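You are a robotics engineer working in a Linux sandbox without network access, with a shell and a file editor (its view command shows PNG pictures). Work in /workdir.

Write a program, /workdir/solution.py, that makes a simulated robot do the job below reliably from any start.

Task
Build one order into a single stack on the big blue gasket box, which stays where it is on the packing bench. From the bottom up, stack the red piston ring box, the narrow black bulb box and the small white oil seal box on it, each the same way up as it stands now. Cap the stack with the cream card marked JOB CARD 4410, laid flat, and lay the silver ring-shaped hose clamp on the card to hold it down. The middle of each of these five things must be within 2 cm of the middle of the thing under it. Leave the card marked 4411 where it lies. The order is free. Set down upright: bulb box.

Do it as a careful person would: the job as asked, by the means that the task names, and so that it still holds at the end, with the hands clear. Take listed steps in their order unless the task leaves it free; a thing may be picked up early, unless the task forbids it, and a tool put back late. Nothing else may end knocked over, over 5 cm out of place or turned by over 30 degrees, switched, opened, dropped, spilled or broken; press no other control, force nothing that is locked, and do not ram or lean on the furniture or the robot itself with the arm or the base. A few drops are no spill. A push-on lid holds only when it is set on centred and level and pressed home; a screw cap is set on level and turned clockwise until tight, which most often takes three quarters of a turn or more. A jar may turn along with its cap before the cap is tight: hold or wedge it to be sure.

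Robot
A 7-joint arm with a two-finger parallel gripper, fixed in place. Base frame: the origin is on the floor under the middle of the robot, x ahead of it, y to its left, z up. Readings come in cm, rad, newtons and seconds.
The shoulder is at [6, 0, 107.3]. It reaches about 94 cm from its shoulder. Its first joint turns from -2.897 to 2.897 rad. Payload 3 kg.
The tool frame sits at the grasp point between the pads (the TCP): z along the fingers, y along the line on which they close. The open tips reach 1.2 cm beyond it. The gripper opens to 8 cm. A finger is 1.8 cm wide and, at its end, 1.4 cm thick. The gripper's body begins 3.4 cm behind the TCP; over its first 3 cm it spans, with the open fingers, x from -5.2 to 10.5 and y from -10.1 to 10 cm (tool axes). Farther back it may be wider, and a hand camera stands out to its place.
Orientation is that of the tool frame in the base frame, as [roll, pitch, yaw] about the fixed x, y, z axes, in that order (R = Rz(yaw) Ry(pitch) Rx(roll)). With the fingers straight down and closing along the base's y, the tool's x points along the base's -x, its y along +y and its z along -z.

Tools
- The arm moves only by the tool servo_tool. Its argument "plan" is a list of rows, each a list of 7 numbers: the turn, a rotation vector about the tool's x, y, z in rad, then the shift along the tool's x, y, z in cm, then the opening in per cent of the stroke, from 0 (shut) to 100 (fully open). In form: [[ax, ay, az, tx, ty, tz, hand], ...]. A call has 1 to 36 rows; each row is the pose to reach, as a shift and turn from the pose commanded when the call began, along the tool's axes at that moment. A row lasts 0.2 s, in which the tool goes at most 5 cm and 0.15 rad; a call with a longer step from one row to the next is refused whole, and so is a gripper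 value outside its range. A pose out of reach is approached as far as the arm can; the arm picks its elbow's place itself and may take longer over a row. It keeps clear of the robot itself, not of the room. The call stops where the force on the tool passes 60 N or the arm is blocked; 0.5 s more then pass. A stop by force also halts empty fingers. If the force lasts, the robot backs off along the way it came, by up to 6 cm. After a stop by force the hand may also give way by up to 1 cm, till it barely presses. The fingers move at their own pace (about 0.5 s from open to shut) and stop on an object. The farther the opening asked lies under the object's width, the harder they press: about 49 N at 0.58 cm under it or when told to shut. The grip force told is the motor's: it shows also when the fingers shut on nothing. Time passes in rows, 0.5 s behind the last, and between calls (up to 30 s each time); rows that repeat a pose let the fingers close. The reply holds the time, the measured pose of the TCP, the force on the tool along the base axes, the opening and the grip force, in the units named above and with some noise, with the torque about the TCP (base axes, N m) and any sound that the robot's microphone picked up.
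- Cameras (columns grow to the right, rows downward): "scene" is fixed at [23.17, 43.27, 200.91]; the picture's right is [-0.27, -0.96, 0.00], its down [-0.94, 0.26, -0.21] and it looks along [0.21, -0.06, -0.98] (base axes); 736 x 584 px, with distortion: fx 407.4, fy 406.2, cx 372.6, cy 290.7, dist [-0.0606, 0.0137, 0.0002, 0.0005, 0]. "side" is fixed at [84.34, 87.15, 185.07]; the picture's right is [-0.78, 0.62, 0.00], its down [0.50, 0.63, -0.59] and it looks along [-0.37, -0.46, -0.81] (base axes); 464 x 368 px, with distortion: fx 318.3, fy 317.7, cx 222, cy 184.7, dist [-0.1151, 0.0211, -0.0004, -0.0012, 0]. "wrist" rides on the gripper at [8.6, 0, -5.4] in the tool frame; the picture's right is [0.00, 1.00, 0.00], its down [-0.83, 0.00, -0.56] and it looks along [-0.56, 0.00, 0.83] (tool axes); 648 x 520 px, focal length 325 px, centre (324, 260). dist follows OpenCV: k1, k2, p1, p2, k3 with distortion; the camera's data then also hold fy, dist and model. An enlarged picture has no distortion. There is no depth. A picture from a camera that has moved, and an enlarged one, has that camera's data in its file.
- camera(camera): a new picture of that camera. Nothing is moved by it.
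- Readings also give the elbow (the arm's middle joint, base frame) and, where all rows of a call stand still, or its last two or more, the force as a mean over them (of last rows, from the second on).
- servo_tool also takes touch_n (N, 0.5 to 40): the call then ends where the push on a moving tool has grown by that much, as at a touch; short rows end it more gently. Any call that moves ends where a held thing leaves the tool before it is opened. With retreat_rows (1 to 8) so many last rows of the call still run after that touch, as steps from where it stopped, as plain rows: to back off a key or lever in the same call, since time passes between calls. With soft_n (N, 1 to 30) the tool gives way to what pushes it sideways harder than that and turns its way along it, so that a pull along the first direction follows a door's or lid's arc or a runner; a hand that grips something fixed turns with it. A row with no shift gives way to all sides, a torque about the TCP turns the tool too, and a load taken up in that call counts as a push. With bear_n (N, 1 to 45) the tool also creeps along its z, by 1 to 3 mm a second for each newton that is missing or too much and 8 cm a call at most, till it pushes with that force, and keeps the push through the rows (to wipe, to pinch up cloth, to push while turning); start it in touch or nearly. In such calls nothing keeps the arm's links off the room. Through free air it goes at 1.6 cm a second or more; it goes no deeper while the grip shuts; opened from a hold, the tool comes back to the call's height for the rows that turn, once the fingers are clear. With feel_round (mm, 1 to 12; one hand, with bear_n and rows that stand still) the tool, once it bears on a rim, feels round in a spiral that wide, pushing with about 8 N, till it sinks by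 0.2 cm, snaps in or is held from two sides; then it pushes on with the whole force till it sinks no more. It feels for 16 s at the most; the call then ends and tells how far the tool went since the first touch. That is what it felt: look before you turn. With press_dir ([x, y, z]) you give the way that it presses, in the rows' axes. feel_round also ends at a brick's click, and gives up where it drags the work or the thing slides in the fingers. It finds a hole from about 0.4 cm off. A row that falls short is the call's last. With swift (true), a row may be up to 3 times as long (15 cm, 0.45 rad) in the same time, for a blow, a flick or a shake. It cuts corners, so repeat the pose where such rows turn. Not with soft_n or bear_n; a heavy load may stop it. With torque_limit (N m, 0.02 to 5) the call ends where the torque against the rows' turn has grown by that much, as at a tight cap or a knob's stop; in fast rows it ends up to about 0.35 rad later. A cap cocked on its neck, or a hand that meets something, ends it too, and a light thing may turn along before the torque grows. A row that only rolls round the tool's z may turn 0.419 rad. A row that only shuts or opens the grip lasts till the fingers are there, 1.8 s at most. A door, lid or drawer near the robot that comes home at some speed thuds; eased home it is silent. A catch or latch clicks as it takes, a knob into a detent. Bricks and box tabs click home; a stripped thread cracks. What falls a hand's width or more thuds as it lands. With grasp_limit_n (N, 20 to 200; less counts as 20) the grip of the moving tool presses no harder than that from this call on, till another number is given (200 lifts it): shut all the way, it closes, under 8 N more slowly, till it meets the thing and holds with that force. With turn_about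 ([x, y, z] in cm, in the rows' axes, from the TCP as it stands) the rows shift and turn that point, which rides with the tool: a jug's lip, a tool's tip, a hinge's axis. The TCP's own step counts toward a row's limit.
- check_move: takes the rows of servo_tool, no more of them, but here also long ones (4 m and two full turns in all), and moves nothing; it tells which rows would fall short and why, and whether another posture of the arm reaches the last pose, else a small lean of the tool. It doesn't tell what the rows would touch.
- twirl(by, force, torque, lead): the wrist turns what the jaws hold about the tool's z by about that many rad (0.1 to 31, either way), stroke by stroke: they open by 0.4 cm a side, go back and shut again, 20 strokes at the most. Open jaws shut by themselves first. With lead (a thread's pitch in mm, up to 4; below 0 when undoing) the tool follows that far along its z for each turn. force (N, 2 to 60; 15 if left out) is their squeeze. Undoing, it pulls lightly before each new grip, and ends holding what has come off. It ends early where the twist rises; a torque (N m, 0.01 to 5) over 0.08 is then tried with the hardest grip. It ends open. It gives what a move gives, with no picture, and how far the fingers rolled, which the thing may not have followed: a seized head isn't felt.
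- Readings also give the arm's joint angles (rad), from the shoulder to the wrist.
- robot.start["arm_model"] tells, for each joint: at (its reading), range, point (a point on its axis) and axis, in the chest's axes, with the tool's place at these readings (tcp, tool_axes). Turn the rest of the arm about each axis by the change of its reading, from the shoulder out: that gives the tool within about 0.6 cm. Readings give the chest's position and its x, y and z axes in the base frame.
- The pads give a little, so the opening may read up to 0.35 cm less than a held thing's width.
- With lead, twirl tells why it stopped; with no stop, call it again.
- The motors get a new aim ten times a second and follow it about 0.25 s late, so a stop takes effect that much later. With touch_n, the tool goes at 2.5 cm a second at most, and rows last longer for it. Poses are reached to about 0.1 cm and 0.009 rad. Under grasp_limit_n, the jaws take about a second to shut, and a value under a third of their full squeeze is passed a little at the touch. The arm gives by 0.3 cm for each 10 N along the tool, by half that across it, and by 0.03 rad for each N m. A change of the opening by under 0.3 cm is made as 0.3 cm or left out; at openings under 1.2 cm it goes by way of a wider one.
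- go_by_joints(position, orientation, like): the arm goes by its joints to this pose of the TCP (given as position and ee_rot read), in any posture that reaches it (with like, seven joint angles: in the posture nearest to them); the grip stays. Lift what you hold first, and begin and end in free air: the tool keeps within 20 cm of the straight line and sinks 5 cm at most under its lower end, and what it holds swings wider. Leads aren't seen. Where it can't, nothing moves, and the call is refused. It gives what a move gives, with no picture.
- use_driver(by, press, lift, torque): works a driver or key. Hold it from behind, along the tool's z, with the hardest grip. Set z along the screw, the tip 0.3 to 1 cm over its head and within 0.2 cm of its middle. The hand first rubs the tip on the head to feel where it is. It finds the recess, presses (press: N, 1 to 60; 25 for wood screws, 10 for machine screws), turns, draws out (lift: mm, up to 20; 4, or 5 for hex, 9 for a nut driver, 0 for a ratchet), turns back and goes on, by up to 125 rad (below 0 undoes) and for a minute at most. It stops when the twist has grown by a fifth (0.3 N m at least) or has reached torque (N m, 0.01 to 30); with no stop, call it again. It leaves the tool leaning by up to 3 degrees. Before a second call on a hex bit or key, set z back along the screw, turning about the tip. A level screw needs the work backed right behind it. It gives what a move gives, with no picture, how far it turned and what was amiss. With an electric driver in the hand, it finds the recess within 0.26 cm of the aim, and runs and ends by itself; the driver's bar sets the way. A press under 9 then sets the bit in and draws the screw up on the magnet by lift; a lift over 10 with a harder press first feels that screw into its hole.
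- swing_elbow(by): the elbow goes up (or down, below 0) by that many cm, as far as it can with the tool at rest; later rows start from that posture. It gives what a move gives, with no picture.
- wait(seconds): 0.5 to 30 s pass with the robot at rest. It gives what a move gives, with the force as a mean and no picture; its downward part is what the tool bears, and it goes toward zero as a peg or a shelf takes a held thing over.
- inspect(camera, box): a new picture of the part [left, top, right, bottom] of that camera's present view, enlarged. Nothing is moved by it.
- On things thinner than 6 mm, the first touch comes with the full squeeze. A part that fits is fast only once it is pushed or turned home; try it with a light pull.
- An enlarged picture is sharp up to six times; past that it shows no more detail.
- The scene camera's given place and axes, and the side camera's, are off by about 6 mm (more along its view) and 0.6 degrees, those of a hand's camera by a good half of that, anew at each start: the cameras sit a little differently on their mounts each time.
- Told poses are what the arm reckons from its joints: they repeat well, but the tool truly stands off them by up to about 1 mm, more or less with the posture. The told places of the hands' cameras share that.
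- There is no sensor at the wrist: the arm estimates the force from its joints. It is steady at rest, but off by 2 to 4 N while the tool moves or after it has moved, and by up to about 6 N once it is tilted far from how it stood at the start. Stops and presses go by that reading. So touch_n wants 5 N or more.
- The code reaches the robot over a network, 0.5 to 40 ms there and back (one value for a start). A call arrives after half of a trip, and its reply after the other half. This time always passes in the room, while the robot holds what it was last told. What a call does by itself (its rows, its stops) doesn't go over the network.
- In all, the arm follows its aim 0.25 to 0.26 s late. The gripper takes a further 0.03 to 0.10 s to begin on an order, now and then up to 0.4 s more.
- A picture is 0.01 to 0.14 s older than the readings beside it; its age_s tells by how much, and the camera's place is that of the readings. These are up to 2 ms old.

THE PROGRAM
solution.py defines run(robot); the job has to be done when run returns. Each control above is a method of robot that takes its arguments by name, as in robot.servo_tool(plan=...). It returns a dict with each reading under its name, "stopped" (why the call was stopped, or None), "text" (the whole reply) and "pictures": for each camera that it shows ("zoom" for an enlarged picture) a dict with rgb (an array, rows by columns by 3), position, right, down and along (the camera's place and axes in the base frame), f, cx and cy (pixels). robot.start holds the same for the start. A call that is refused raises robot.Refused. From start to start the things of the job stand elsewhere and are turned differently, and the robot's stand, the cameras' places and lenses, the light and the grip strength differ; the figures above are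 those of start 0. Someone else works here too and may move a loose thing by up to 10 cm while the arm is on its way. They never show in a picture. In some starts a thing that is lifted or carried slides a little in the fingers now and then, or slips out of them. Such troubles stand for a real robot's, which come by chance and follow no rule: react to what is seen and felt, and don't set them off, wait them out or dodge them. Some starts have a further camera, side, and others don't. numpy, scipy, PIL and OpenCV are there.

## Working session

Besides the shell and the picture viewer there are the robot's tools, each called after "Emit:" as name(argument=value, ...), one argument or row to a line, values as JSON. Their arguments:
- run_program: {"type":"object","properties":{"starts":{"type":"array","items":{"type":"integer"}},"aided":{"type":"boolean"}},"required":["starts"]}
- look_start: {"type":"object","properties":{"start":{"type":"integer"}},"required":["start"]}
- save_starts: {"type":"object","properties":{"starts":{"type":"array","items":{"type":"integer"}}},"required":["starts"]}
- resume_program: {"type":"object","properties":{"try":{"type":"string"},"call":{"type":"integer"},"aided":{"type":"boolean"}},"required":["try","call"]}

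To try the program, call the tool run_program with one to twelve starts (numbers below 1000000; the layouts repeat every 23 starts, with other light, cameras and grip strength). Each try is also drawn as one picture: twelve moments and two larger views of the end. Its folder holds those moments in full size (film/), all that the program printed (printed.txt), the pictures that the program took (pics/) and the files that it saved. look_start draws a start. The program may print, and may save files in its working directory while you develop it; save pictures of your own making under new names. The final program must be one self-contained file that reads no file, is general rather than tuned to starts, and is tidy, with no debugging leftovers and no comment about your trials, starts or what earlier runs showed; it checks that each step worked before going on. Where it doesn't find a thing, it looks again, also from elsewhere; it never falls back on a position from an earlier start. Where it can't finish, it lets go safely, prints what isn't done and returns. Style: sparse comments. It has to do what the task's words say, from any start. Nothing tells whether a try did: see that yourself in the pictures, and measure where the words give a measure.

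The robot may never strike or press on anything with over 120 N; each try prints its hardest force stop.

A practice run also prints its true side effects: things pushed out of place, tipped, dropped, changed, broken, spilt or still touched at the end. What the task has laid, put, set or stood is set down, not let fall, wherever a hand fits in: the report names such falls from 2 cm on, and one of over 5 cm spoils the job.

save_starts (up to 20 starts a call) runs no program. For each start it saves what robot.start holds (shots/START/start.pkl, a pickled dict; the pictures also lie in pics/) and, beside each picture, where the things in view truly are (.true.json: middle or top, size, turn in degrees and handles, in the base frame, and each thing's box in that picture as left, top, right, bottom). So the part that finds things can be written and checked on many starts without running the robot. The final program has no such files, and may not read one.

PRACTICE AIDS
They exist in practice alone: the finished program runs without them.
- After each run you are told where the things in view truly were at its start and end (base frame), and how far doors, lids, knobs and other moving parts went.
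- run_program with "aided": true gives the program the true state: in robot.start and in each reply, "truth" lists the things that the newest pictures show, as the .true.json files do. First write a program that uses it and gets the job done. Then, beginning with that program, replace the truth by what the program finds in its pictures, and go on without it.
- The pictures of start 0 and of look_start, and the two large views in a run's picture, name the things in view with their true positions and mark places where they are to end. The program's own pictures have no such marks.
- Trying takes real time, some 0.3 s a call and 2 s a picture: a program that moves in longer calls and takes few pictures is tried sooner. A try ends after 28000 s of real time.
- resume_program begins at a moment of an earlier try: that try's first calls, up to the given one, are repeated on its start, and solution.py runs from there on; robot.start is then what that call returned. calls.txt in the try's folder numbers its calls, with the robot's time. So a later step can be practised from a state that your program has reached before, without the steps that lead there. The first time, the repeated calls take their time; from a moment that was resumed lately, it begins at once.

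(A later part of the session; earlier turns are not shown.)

```bash
cd /workdir && ls -la . src dev && cat src/01_geometry.py
```

```text
.:
total 44
drwxr-xr-x  9 agent agent 4096 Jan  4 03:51 .
drwxr-xr-x 22 root  root  4096 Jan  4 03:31 ..
drwxr-xr-x  3 agent agent 4096 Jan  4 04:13 dev
drwxr-xr-x  2 agent agent 4096 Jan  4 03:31 pics
drwxr-xr-x 19 agent agent 4096 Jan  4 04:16 runs
drwxr-xr-x 42 agent agent 4096 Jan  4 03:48 shots
-rw-r--r--  1 agent agent   45 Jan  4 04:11 solution.py
drwxr-xr-x  2 agent agent 4096 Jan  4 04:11 src
drwxr-xr-x  3 agent agent 4096 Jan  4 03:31 start0
drwxr-xr-x  2 agent agent 4096 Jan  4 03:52 v

dev:
total 80
drwxr-xr-x 3 agent agent  4096 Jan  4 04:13 .
drwxr-xr-x 9 agent agent  4096 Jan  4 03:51 ..
drwxr-xr-x 2 agent agent  4096 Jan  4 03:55 __pycache__
-rw-r--r-- 1 agent agent  1485 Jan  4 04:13 collect.py
-rw-r--r-- 1 agent agent 24957 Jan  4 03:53 lay.pkl
-rw-r--r-- 1 agent agent  5552 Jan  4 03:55 lib.py
-rw-r--r-- 1 agent agent   503 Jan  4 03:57 mont.py
-rw-r--r-- 1 agent agent  1160 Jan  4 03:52 t1.py
-rw-r--r-- 1 agent agent   906 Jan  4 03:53 t2.py
-rw-r--r-- 1 agent agent   638 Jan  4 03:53 t3.py
-rw-r--r-- 1 agent agent  1105 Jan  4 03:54 t4.py
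-rw-r--r-- 1 agent agent   829 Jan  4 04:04 t5.py
-rw-r--r-- 1 agent agent   976 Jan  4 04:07 t6.py

src:
total 28
drwxr-xr-x 2 agent agent 4096 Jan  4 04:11 .
drwxr-xr-x 9 agent agent 4096 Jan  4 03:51 ..
-rw-r--r-- 1 agent agent 5839 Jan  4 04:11 01_geometry.py
-rw-r--r-- 1 agent agent 8800 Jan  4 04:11 02_arm.py
"""Stacks one order on the gasket box.

The piston ring box and the job card don't fit between the jaws where they lie: they are slid
part way over the bench's edge and taken by their faces. The rest is taken from above.
Lengths are in cm, angles in rad; poses are 4 x 4 matrices in the base frame.
"""
import itertools

import cv2
import numpy as np
from scipy.optimize import least_squares
from scipy.spatial.transform import Rotation

BLUE, RED, BULB, SEAL = "gasket box", "piston ring box", "bulb box", "oil seal box"
CARD, OTHER_CARD, CLAMP, CARTON = "job card 4410", "job card 4411", "hose clamp", "carton"
STACK = (BLUE, RED, BULB, SEAL, CARD, CLAMP)
SIZES = {BLUE: (20, 14, 3.5), RED: (10, 10, 3), BULB: (5, 4, 8), SEAL: (7, 7, 3),
         CARD: (12.7, 7.6, 0.05), OTHER_CARD: (12.7, 7.6, 0.05), CLAMP: (3.9, 3.9, 1.2),
         CARTON: (22, 30, 13)}

UP = np.array([0.0, 0.0, 1.0])
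STROKE = 8.0
TIP = 1.2               # the fingertips' reach beyond the TCP
FINGER = 1.45           # a fingertip's thickness


class Setback(Exception):
    """A step didn't work out; it may be tried again after a new look."""


# ---------------------------------------------------------------- geometry

def unit(v):
    return v / np.maximum(np.linalg.norm(v, axis=-1, keepdims=True), 1e-9)


def heading(angle):
    return np.stack([np.cos(angle), np.sin(angle), np.zeros_like(angle, float)], -1)


def azimuth(v):
    return np.arctan2(v[..., 1], v[..., 0])


def wrap(angle, period=2 * np.pi):
    return (angle + period / 2) % period - period / 2


def ramp(x, low, high):
    return np.clip((x - low) / (high - low), 0, 1)


def spin(vector):
    return Rotation.from_rotvec(vector).as_matrix()


def pose(position, rotation=np.eye(3)):
    position, rotation = np.asarray(position, float), np.asarray(rotation, float)
    T = np.zeros(np.broadcast_shapes(position.shape[:-1], rotation.shape[:-2]) + (4, 4))
    T[..., :3, :3], T[..., :3, 3], T[..., 3, 3] = rotation, position, 1
    return T


def flat(position, yaw):
    return pose(position, spin(np.multiply.outer(yaw, UP)))


def shifted(T, by):
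    return pose(T[..., :3, 3] + by, T[..., :3, :3])


def carry_points(T, points):
    return points @ np.swapaxes(T[..., :3, :3], -1, -2) + T[..., None, :3, 3]


def axes(z, x):
    return np.stack([x, np.cross(z, x), z], -1)


def fingers_down(side, lean=0.0):
    """The hand camera is on the side with that azimuth, and the fingers lean toward it."""
    h = heading(side)
    return axes(h * np.sin(lean) - UP * np.cos(lean), h * np.cos(lean) + UP * np.sin(lean))


def fingers_level(toward, side, dip=0.0):
    """One finger lies over the other; the camera is on the left (side 1) or right (-1)."""
    return axes(heading(toward) * np.cos(dip) - UP * np.sin(dip), heading(toward + side * np.pi / 2))


def gap(a, b):
    """Shift and turn from pose a to pose b, along a's axes."""
    d = np.linalg.inv(a) @ b
    return d[:3, 3], Rotation.from_matrix(d[:3, :3]).as_rotvec()


def route(poses, step, turn):
    """Poses at short steps along the straight legs from each of these to the next."""
    out = [poses[0]]
    for a, b in zip(poses, poses[1:]):
        d, w = gap(a, b)
        n = max(1, int(np.ceil(max(np.linalg.norm(d) / step, np.linalg.norm(w) / turn))))
        s = np.arange(1, n + 1)[:, None] / n
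        out.extend(a @ pose(d * s, spin(w * s)))
    return np.array(out)


def grid(*ranges):
    return np.stack(np.meshgrid(*ranges, indexing="ij"), -1).reshape(-1, len(ranges))


class Box:
    def __init__(self, T, size):
        self.T, self.size = T, np.array(size, float)

    middle = property(lambda self: self.T[:3, 3])
    yaw = property(lambda self: azimuth(self.T[:3, 0]))
    height = property(lambda self: np.abs(self.T[2, :3]) @ self.size)
    top = property(lambda self: self.middle[2] + self.height / 2)
    foot = property(lambda self: self.middle[2] - self.height / 2)

    def local(self, points):
        return (points - self.middle) @ self.T[:3, :3]

    def distance(self, points):
        d = np.abs(self.local(points)) - self.size / 2
        return np.linalg.norm(np.maximum(d, 0), axis=-1) + np.minimum(d.max(-1), 0)

    def inset(self, points):
        """How far points lie inside the outline, seen along the box's own z."""
        return (self.size[:2] / 2 - np.abs(self.local(points)[..., :2])).min(-1)

    def hides(self, eye, points, margin=0.25):
        start = self.local(eye)
        ray = self.local(points) - start + 1e-9
        half = self.size / 2 + [margin, margin, 0]
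        a, b = (-half - start) / ray, (half - start) / ray
        enter, leave = np.minimum(a, b).max(-1), np.maximum(a, b).min(-1)
        return (enter < leave) & (enter > 0) & (enter < 0.995)

    def frame_points(self, step=1.5):
        """Points along the twelve edges, in the box's own frame."""
        p = grid(*[np.linspace(-s / 2, s / 2, int(s / step) + 2) for s in self.size])
        return p[np.isclose(np.abs(p), self.size / 2).sum(1) >= 2]


class Bench:
    """Depth runs inward from the front edge, and side along it, to the left."""

    def __init__(self, facing, edge, z):
        self.facing, self.edge, self.z = facing, edge, z

    inward = property(lambda self: heading(self.facing))
    left = property(lambda self: heading(self.facing + np.pi / 2))

    def at(self, depth, side, height=0.0):
        outer = np.multiply.outer
        return outer(depth + self.edge, self.inward) + outer(side, self.left) + outer(self.z + height, UP)

    def depth(self, points):
        return points @ self.inward - self.edge

    def side(self, points):
        return points @ self.left

    def block(self, depth, top):
        """All that lies behind that depth and under that height."""
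        return Box(flat(self.at(depth + 50, 0, top - 50), self.facing), (100, 400, 100))
```

```bash
cd /workdir && cat src/02_arm.py && cat dev/collect.py && cat dev/mont.py && nproc && free -g
```

```text
# ---------------------------------------------------------------- the arm

def hand_balls(width):
    """Balls (x, y, z, radius) that fill the hand, in the tool frame."""
    y = width / 2
    finger = [(x, y + dy, z, 0.2) for x in (-0.7, 0.7) for dy in (0.2, 1.25) for z in (-0.8, 1.0)]
    finger += [(0, y + 0.75, 0.2, 0.7), (0, y + 1.5, -1.9, 0.8), (0, y + 1.9, -3.0, 0.9)]
    balls = finger + [(x, -dy, z, r) for x, dy, z, r in finger]
    balls += [(x, dy, -4.4, 1.0) for x in (-1.2, 1.2) for dy in np.linspace(-9.2, 9.2, 11)]
    balls += [(0, dy, z, r) for z, r in ((-6.8, 2.6), (-9.8, 3.2)) for dy in np.linspace(-7.8, 7.8, 7)]
    balls += [(-4, dy, z, 1.3) for dy in (-0.8, 0.8) for z in (-5.0, -8.0)]
    balls += [(9, 0, -6.2, 2.4), (6, 0, -8.3, 1.2), (0, -5.5, -14, 3.8), (0, 8, -12, 2)]
    balls += [(0, 0, z, 5.0) for z in (-15, -19, -23)]
    return np.array(balls)


def room(points, radii, boxes):
    """The least clearance between balls (the last axis but one) and boxes."""
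    return np.min([(box.distance(points) - radii).min(-1) for box in boxes], 0)


def hand_room(poses, width, boxes):
    balls = hand_balls(width)
    return room(carry_points(poses, balls[:, :3]), balls[:, 3], boxes)


class Kinematics:
    def __init__(self, start):
        model = start["arm_model"]
        chest = pose(start["chest position"], np.transpose(start["chest axes"]))
        self.at = np.array(model["at"])
        self.low, self.high = np.transpose(model["range"])
        self.low[3] = 0.55                  # short of the stretched elbow
        self.points = carry_points(chest, np.array(model["point"]))
        self.axes = unit(np.array(model["axis"]) @ chest[:3, :3].T)
        self.cross = np.array([np.cross(np.eye(3), a) for a in self.axes])
        self.tool = chest @ pose(model["tcp"], np.transpose(model["tool_axes"]))
        self.shoulder = self.points[0]

    def forward(self, q):
        """Tool poses, and the joints' points and axes, for rows of joint angles."""
        R, t, points, directions = np.tile(np.eye(3), (len(q), 1, 1)), 0, [], []
        for point, axis, K, angle in zip(self.points, self.axes, self.cross, (q - self.at).T):
            points.append(R @ point + t)
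            directions.append(R @ axis)
            angle = angle[:, None, None]
            R = R @ (np.eye(3) + np.sin(angle) * K + (1 - np.cos(angle)) * (K @ K))
            t = points[-1] - R @ point
        return pose(t, R) @ self.tool, np.stack(points, 1), np.stack(directions, 1)

    def _offset(self, q):
        return (2 * q - self.low - self.high) / (self.high - self.low)

    def solve(self, goals, q, rounds, ease=0.1):
        """Joint angles near q for these poses, and whether they reach them."""
        for k in range(rounds):
            T, points, directions = self.forward(q)
            turn = Rotation.from_matrix(goals[..., :3, :3] @ T[:, :3, :3].transpose(0, 2, 1))
            error = np.c_[(goals[..., :3, 3] - T[:, :3, 3]) / 30, turn.as_rotvec()]
            Jt = np.concatenate([np.cross(directions, T[:, None, :3, 3] - points) / 30, directions], 2)
            J = Jt.transpose(0, 2, 1)
            pull = -ease * self._offset(q)[..., None] ** 5 * (k < rounds - 3)
            dq = (Jt @ np.linalg.solve(J @ Jt + 1e-3 * np.eye(6), error[..., None] - J @ pull) + pull)[..., 0]
            q = np.clip(q + dq / np.maximum(1, 2 * np.abs(dq).max(1, keepdims=True)), self.low, self.high)
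        return q, np.linalg.norm(error, axis=1) < 0.005

    def strain(self, q, boxes):
        """The cost of postures: joints near their stops, a low elbow, links near the boxes."""
        joints = self.forward(q)[1]
        elbow, wrist = joints[:, 3], joints[:, 4]
        links = elbow[:, None] + (wrist - elbow)[:, None] * np.linspace(0, 1, 7)[:, None]
        clear = room(links, 8.0, boxes)
        cost = 3 * (self._offset(q) ** 12).sum(1) + ramp(elbow[:, 2] - self.shoulder[2], 22, 0)
        cost += ramp(q[:, 1], 0, -1) + ramp(clear, 5, 0)
        return np.where(clear > 0, cost, np.inf)

    def seeds(self, goal):
        toward = azimuth(goal[:3, 3] - self.shoulder)
        bends = (0.0,) if goal[2, 2] < -0.6 else (-1.8, 1.8)
        return [[toward - swing - 0.3 * bend, 0.4, swing, 1.9, bend, 1.2, roll]
                for swing in (-0.5, 0, 0.5) for bend in bends for roll in (-2.7, -0.8, 1.1)]

    def follow(self, paths, boxes, start=None):
        """For each path of tool poses: the cost of its worst posture, and the posture to begin in."""
        trials = [(i, q) for i, path in enumerate(paths)
                  for q in (self.seeds(path[0]) if start is None else [start])]
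        which, q = np.array([i for i, _ in trials]), np.array([q for _, q in trials])
        length = max(len(path) for path in paths)
        padded = np.array([[*path, *[path[-1]] * (length - len(path))] for path in paths])
        worst, first = np.zeros(len(q)), None
        for k in range(length):
            fresh = k == 0 and start is None
            q, reached = self.solve(padded[which, k], q, *((40, 0.1) if fresh else (6, 0.02)))
            first = q if first is None else first
            worst = np.maximum(worst, self.strain(q, boxes))
            keep = reached & np.isfinite(worst)
            which, q, worst, first = which[keep], q[keep], worst[keep], first[keep]
            if not len(q):
                break
        costs, postures = np.full(len(paths), np.inf), np.zeros((len(paths), 7))
        for k in np.argsort(-worst):
            costs[which[k]], postures[which[k]] = worst[k], first[k]
        return costs, postures

    def choose(self, options, boxes, start=None, near=None):
        """The options (cost, poses, anything) that the arm can follow, best first, with postures."""
        options, found = sorted(options, key=lambda option: option[0]), []
        for k in range(0, len(options), 24):
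            batch = options[k:k + 24]
            if found and batch[0][0] + 0.3 > found[0][0]:
                break
            costs, postures = self.follow([route(option[1], 6, 0.25) for option in batch], boxes, start)
            if near is not None:
                costs += 0.05 * np.abs(postures - near).sum(1)
            found += [(option[0] + cost, option[1], option[2], q)
                      for option, cost, q in zip(batch, costs, postures) if np.isfinite(cost)]
            found.sort(key=lambda option: option[0])
        return found


class Arm:
    """The robot's controls, in poses and cm."""

    def __init__(self, robot):
        self.robot, self.reading, self.opening = robot, robot.start, robot.start["width"]

    joints = property(lambda self: np.array(self.reading["joint angles"]))
    width = property(lambda self: self.reading["width"])

    @property
    def pose(self):
        return pose(self.reading["position"], Rotation.from_euler("xyz", self.reading["ee_rot"]).as_matrix())

    def _rows(self, poses):
        here, hand = self.pose, float(np.clip(100 * self.opening / STROKE, 0, 100))
        return [[*w.tolist(), *d.tolist(), hand] for d, w in (gap(here, T) for T in poses)]

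    def move(self, *poses, step=3.0, turn=0.12, **options):
        """Goes through the poses; returns why it was stopped on the way, or None."""
        path = route([self.pose, *poses], step, turn)[1:]
        count = min(35, int(2.5 / turn))
        while len(path):
            part, path = path[:count], path[count:]
            rows = self._rows(route([self.pose, *part], 4.9, 0.145)[1:36])
            self.reading = self.robot.servo_tool(plan=rows + rows[-1:], **options)
            if self.reading["stopped"]:
                return self.reading["stopped"]
        return None

    def can_follow(self, *poses):
        rows = self._rows(route([self.pose, *poses], 12, 0.4)[1:37])
        return "would fall short" not in self.robot.check_move(plan=rows)

    def swing(self, T, posture):
        """Goes by the joints; returns whether it arrived."""
        angles = Rotation.from_matrix(T[:3, :3]).as_euler("xyz")
        try:
            self.reading = self.robot.go_by_joints(position=T[:3, 3].tolist(), orientation=angles.tolist(),
                                                   like=posture.tolist())
        except self.robot.Refused:
            return False
        return self.is_at(T, 1.0)

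    def is_at(self, T, within):
        d, w = gap(self.pose, T)
        return np.linalg.norm(d) < within and np.linalg.norm(w) < 0.05

    def jaws(self, width, rows=3, **options):
        self.opening = width
        self.reading = self.robot.servo_tool(plan=self._rows([self.pose] * rows), **options)

    def rest(self):
        self.reading = self.robot.wait(seconds=0.5)

    def picture(self, camera):
        return self.robot.camera(camera=camera)["pictures"][camera]


import sys,pickle
exec(open('/workdir/src/01_geometry.py').read()); exec(open('/workdir/src/02_arm.py').read())
CAMERA=np.array([8.6,0,-5.4])
def run(robot):
    arm=Arm(robot); kin=Kinematics(robot.start)
    T={}
    for t in robot.start['truth']: T.setdefault(t['name'],t)
    a=np.radians(T['job card']['yaw']+90); b=Bench(a,np.array(T['job card']['centre'])@heading(a)-16.6,88.)
    s0=b.side(kin.shoulder); boxes=[b.block(0,0),b.block(24,15)]
    arm.opening=.4; arm.move(shifted(arm.pose,UP*(120-arm.pose[2,3])))
    out=[]
    def look(tag,opts):
        f=kin.choose([(c,[pose(e-R@CAMERA,R)],None) for c,e,R in opts],boxes,near=arm.joints)
        if not f: print(tag,'none'); return
        ok=arm.swing(f[0][1][0],f[0][3]); arm.rest()
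        out.append((tag,arm.picture('wrist'),arm.pose,arm.width))
    for side,lean,ds in ((np.pi,0,0),(-np.pi/2,.2,-12),(np.pi/2,.2,16)):
        look('cal',[(.05*k,b.at(8-k,s0+ds,36),fingers_down(a+side,lean)) for k in range(0,20,3)])
    for ds in (36,0,-36):
        look('survey',[(.05*k,b.at(8-k,s0+ds,42),fingers_down(a,.68)) for k in range(0,20,3)])
    for name in ('piston ring box','gasket set box','oil seal box','bulb box','hose clamp','job card'):
        c=np.array(T[name]['centre']); r=azimuth(c-kin.shoulder)
        look(name,[(.1*k,np.r_[c[:2],b.z+38]-heading(r)*k,fingers_down(r+d,l)) for k in (0,4,8) for d in np.arange(8)*np.pi/4 for l in (.3,.6)])
    pickle.dump((out,robot.start['truth']),open('views.pkl','wb'))
import sys,cv2,numpy as np,glob
# mont.py dir cols width name...
d,cols,w=sys.argv[1],int(sys.argv[2]),int(sys.argv[3]); ims=[]
for n in sys.argv[4:]:
    for f in sorted(glob.glob(f'{d}/{n}*.png')):
        im=cv2.resize(cv2.imread(f),(w,w*4//5),interpolation=cv2.INTER_AREA); cv2.putText(im,f.split('/')[-1][:-4],(4,14),0,.45,(0,255,255),1); ims.append(im)
while len(ims)%cols: ims.append(ims[0]*0)
cv2.imwrite('/workdir/v/a.png',np.vstack([np.hstack(ims[i:i+cols]) for i in range(0,len(ims),cols)]))
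2
               total        used        free      shared  buff/cache   available
Mem:               3           0           3           0           0           3
Swap:              0           0           0
```

```bash
cd /workdir && ls runs runs/008_start46 runs/008_start46/pics && python dev/mont.py runs/008_start46/pics 4 480 '*wrist' && python -c "
import pickle
v,t=pickle.load(open('runs/008_start46/views.pkl','rb'))
print({k:(x if k!='rgb' else x.shape) for k,x in v[0][1].items()})
for x in t: print(x)
s=pickle.load(open('shots/0/start.pkl','rb'))
print(s.keys()); print({k:(x if k!='rgb' else x.shape) for k,x in s['pictures']['scene'].items()})
"
```

```text
runs:
003_start0
004_start4
005_start22
006_start8
007_start14
008_start46
008_start47
008_start48
008_start49
008_start50
008_start51
008_start52
008_start53
008_start54
008_start55
008_start56
008_start57

runs/008_start46:
calls.txt
film
film.png
pics
printed.txt
solution.py
views.pkl

runs/008_start46/pics:
000_scene.json
000_scene.png
000_side.json
000_side.png
000_wrist.json
000_wrist.png
005_wrist.json
005_wrist.png
008_wrist.json
008_wrist.png
012_wrist.json
012_wrist.png
016_wrist.json
016_wrist.png
019_wrist.json
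019_wrist.png
023_wrist.json
023_wrist.png
026_wrist.json
026_wrist.png
030_wrist.json
030_wrist.png
033_wrist.json
033_wrist.png
037_wrist.json
037_wrist.png
040_wrist.json
040_wrist.png
044_wrist.json
044_wrist.png
{'position': array([ 49.5 ,  43.33, 124.  ]), 'right': array([-0.7031,  0.7111,  0.0011]), 'down': array([0.5879, 0.5804, 0.5635]), 'along': array([ 0.4001,  0.397 , -0.8261]), 'f': 325.2, 'cx': 324.0, 'cy': 260.0, 'age_s': 0.024, 'rgb': (520, 648, 3)}
{'name': 'piston ring box', 'centre': [85.2, 9.1, 89.8], 'size': [10.0, 10.0, 3.0], 'yaw': 6.0, 'tilt': 0, 'foot_top_z': [88.3, 91.3]}
{'name': 'gasket set box', 'centre': [59.5, 41.9, 90.1], 'size': [20.0, 14.0, 3.5], 'yaw': 18.0, 'tilt': 0, 'foot_top_z': [88.3, 91.8]}
{'name': 'bulb box', 'centre': [18.7, 75.5, 92.3], 'size': [5.0, 4.0, 8.0], 'yaw': 28.0, 'tilt': 0, 'foot_top_z': [88.3, 96.3]}
{'name': 'oil seal box', 'centre': [41.1, 60.1, 89.8], 'size': [7.0, 7.0, 3.0], 'yaw': -69.0, 'tilt': 0, 'foot_top_z': [88.3, 91.3]}
{'name': 'job card', 'centre': [32.4, 76.9, 88.3], 'size': [12.7, 7.6, 0.1], 'yaw': -45.0, 'tilt': 0, 'foot_top_z': [88.3, 88.4]}
{'name': 'hose clamp', 'centre': [47.2, 66.6, 88.9], 'size': [4.7, 3.9, 1.2], 'yaw': 48.0, 'tilt': 0, 'foot_top_z': [88.3, 89.5]}
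dict_keys(['stopped', 'text', 'clock', 'position', 'ee_rot', 'force', 'ft_torque', 'width', 'grasp_force', 'joint angles', 'elbow', 'chest position', 'chest axes', 'pictures', 'arm_model'])
{'position': array([ 23.17,  43.27, 200.91]), 'right': array([-0.2662, -0.9639,  0.    ]), 'down': array([-0.9415,  0.26  , -0.2145]), 'along': array([ 0.2068, -0.0571, -0.9767]), 'f': 407.4, 'cx': 372.6, 'cy': 290.7, 'fy': 406.2, 'dist': array([-0.0606,  0.0137,  0.0002,  0.0005,  0.    ]), 'model': 'radial', 'age_s': 0.042, 'rgb': (584, 736, 3)}
```

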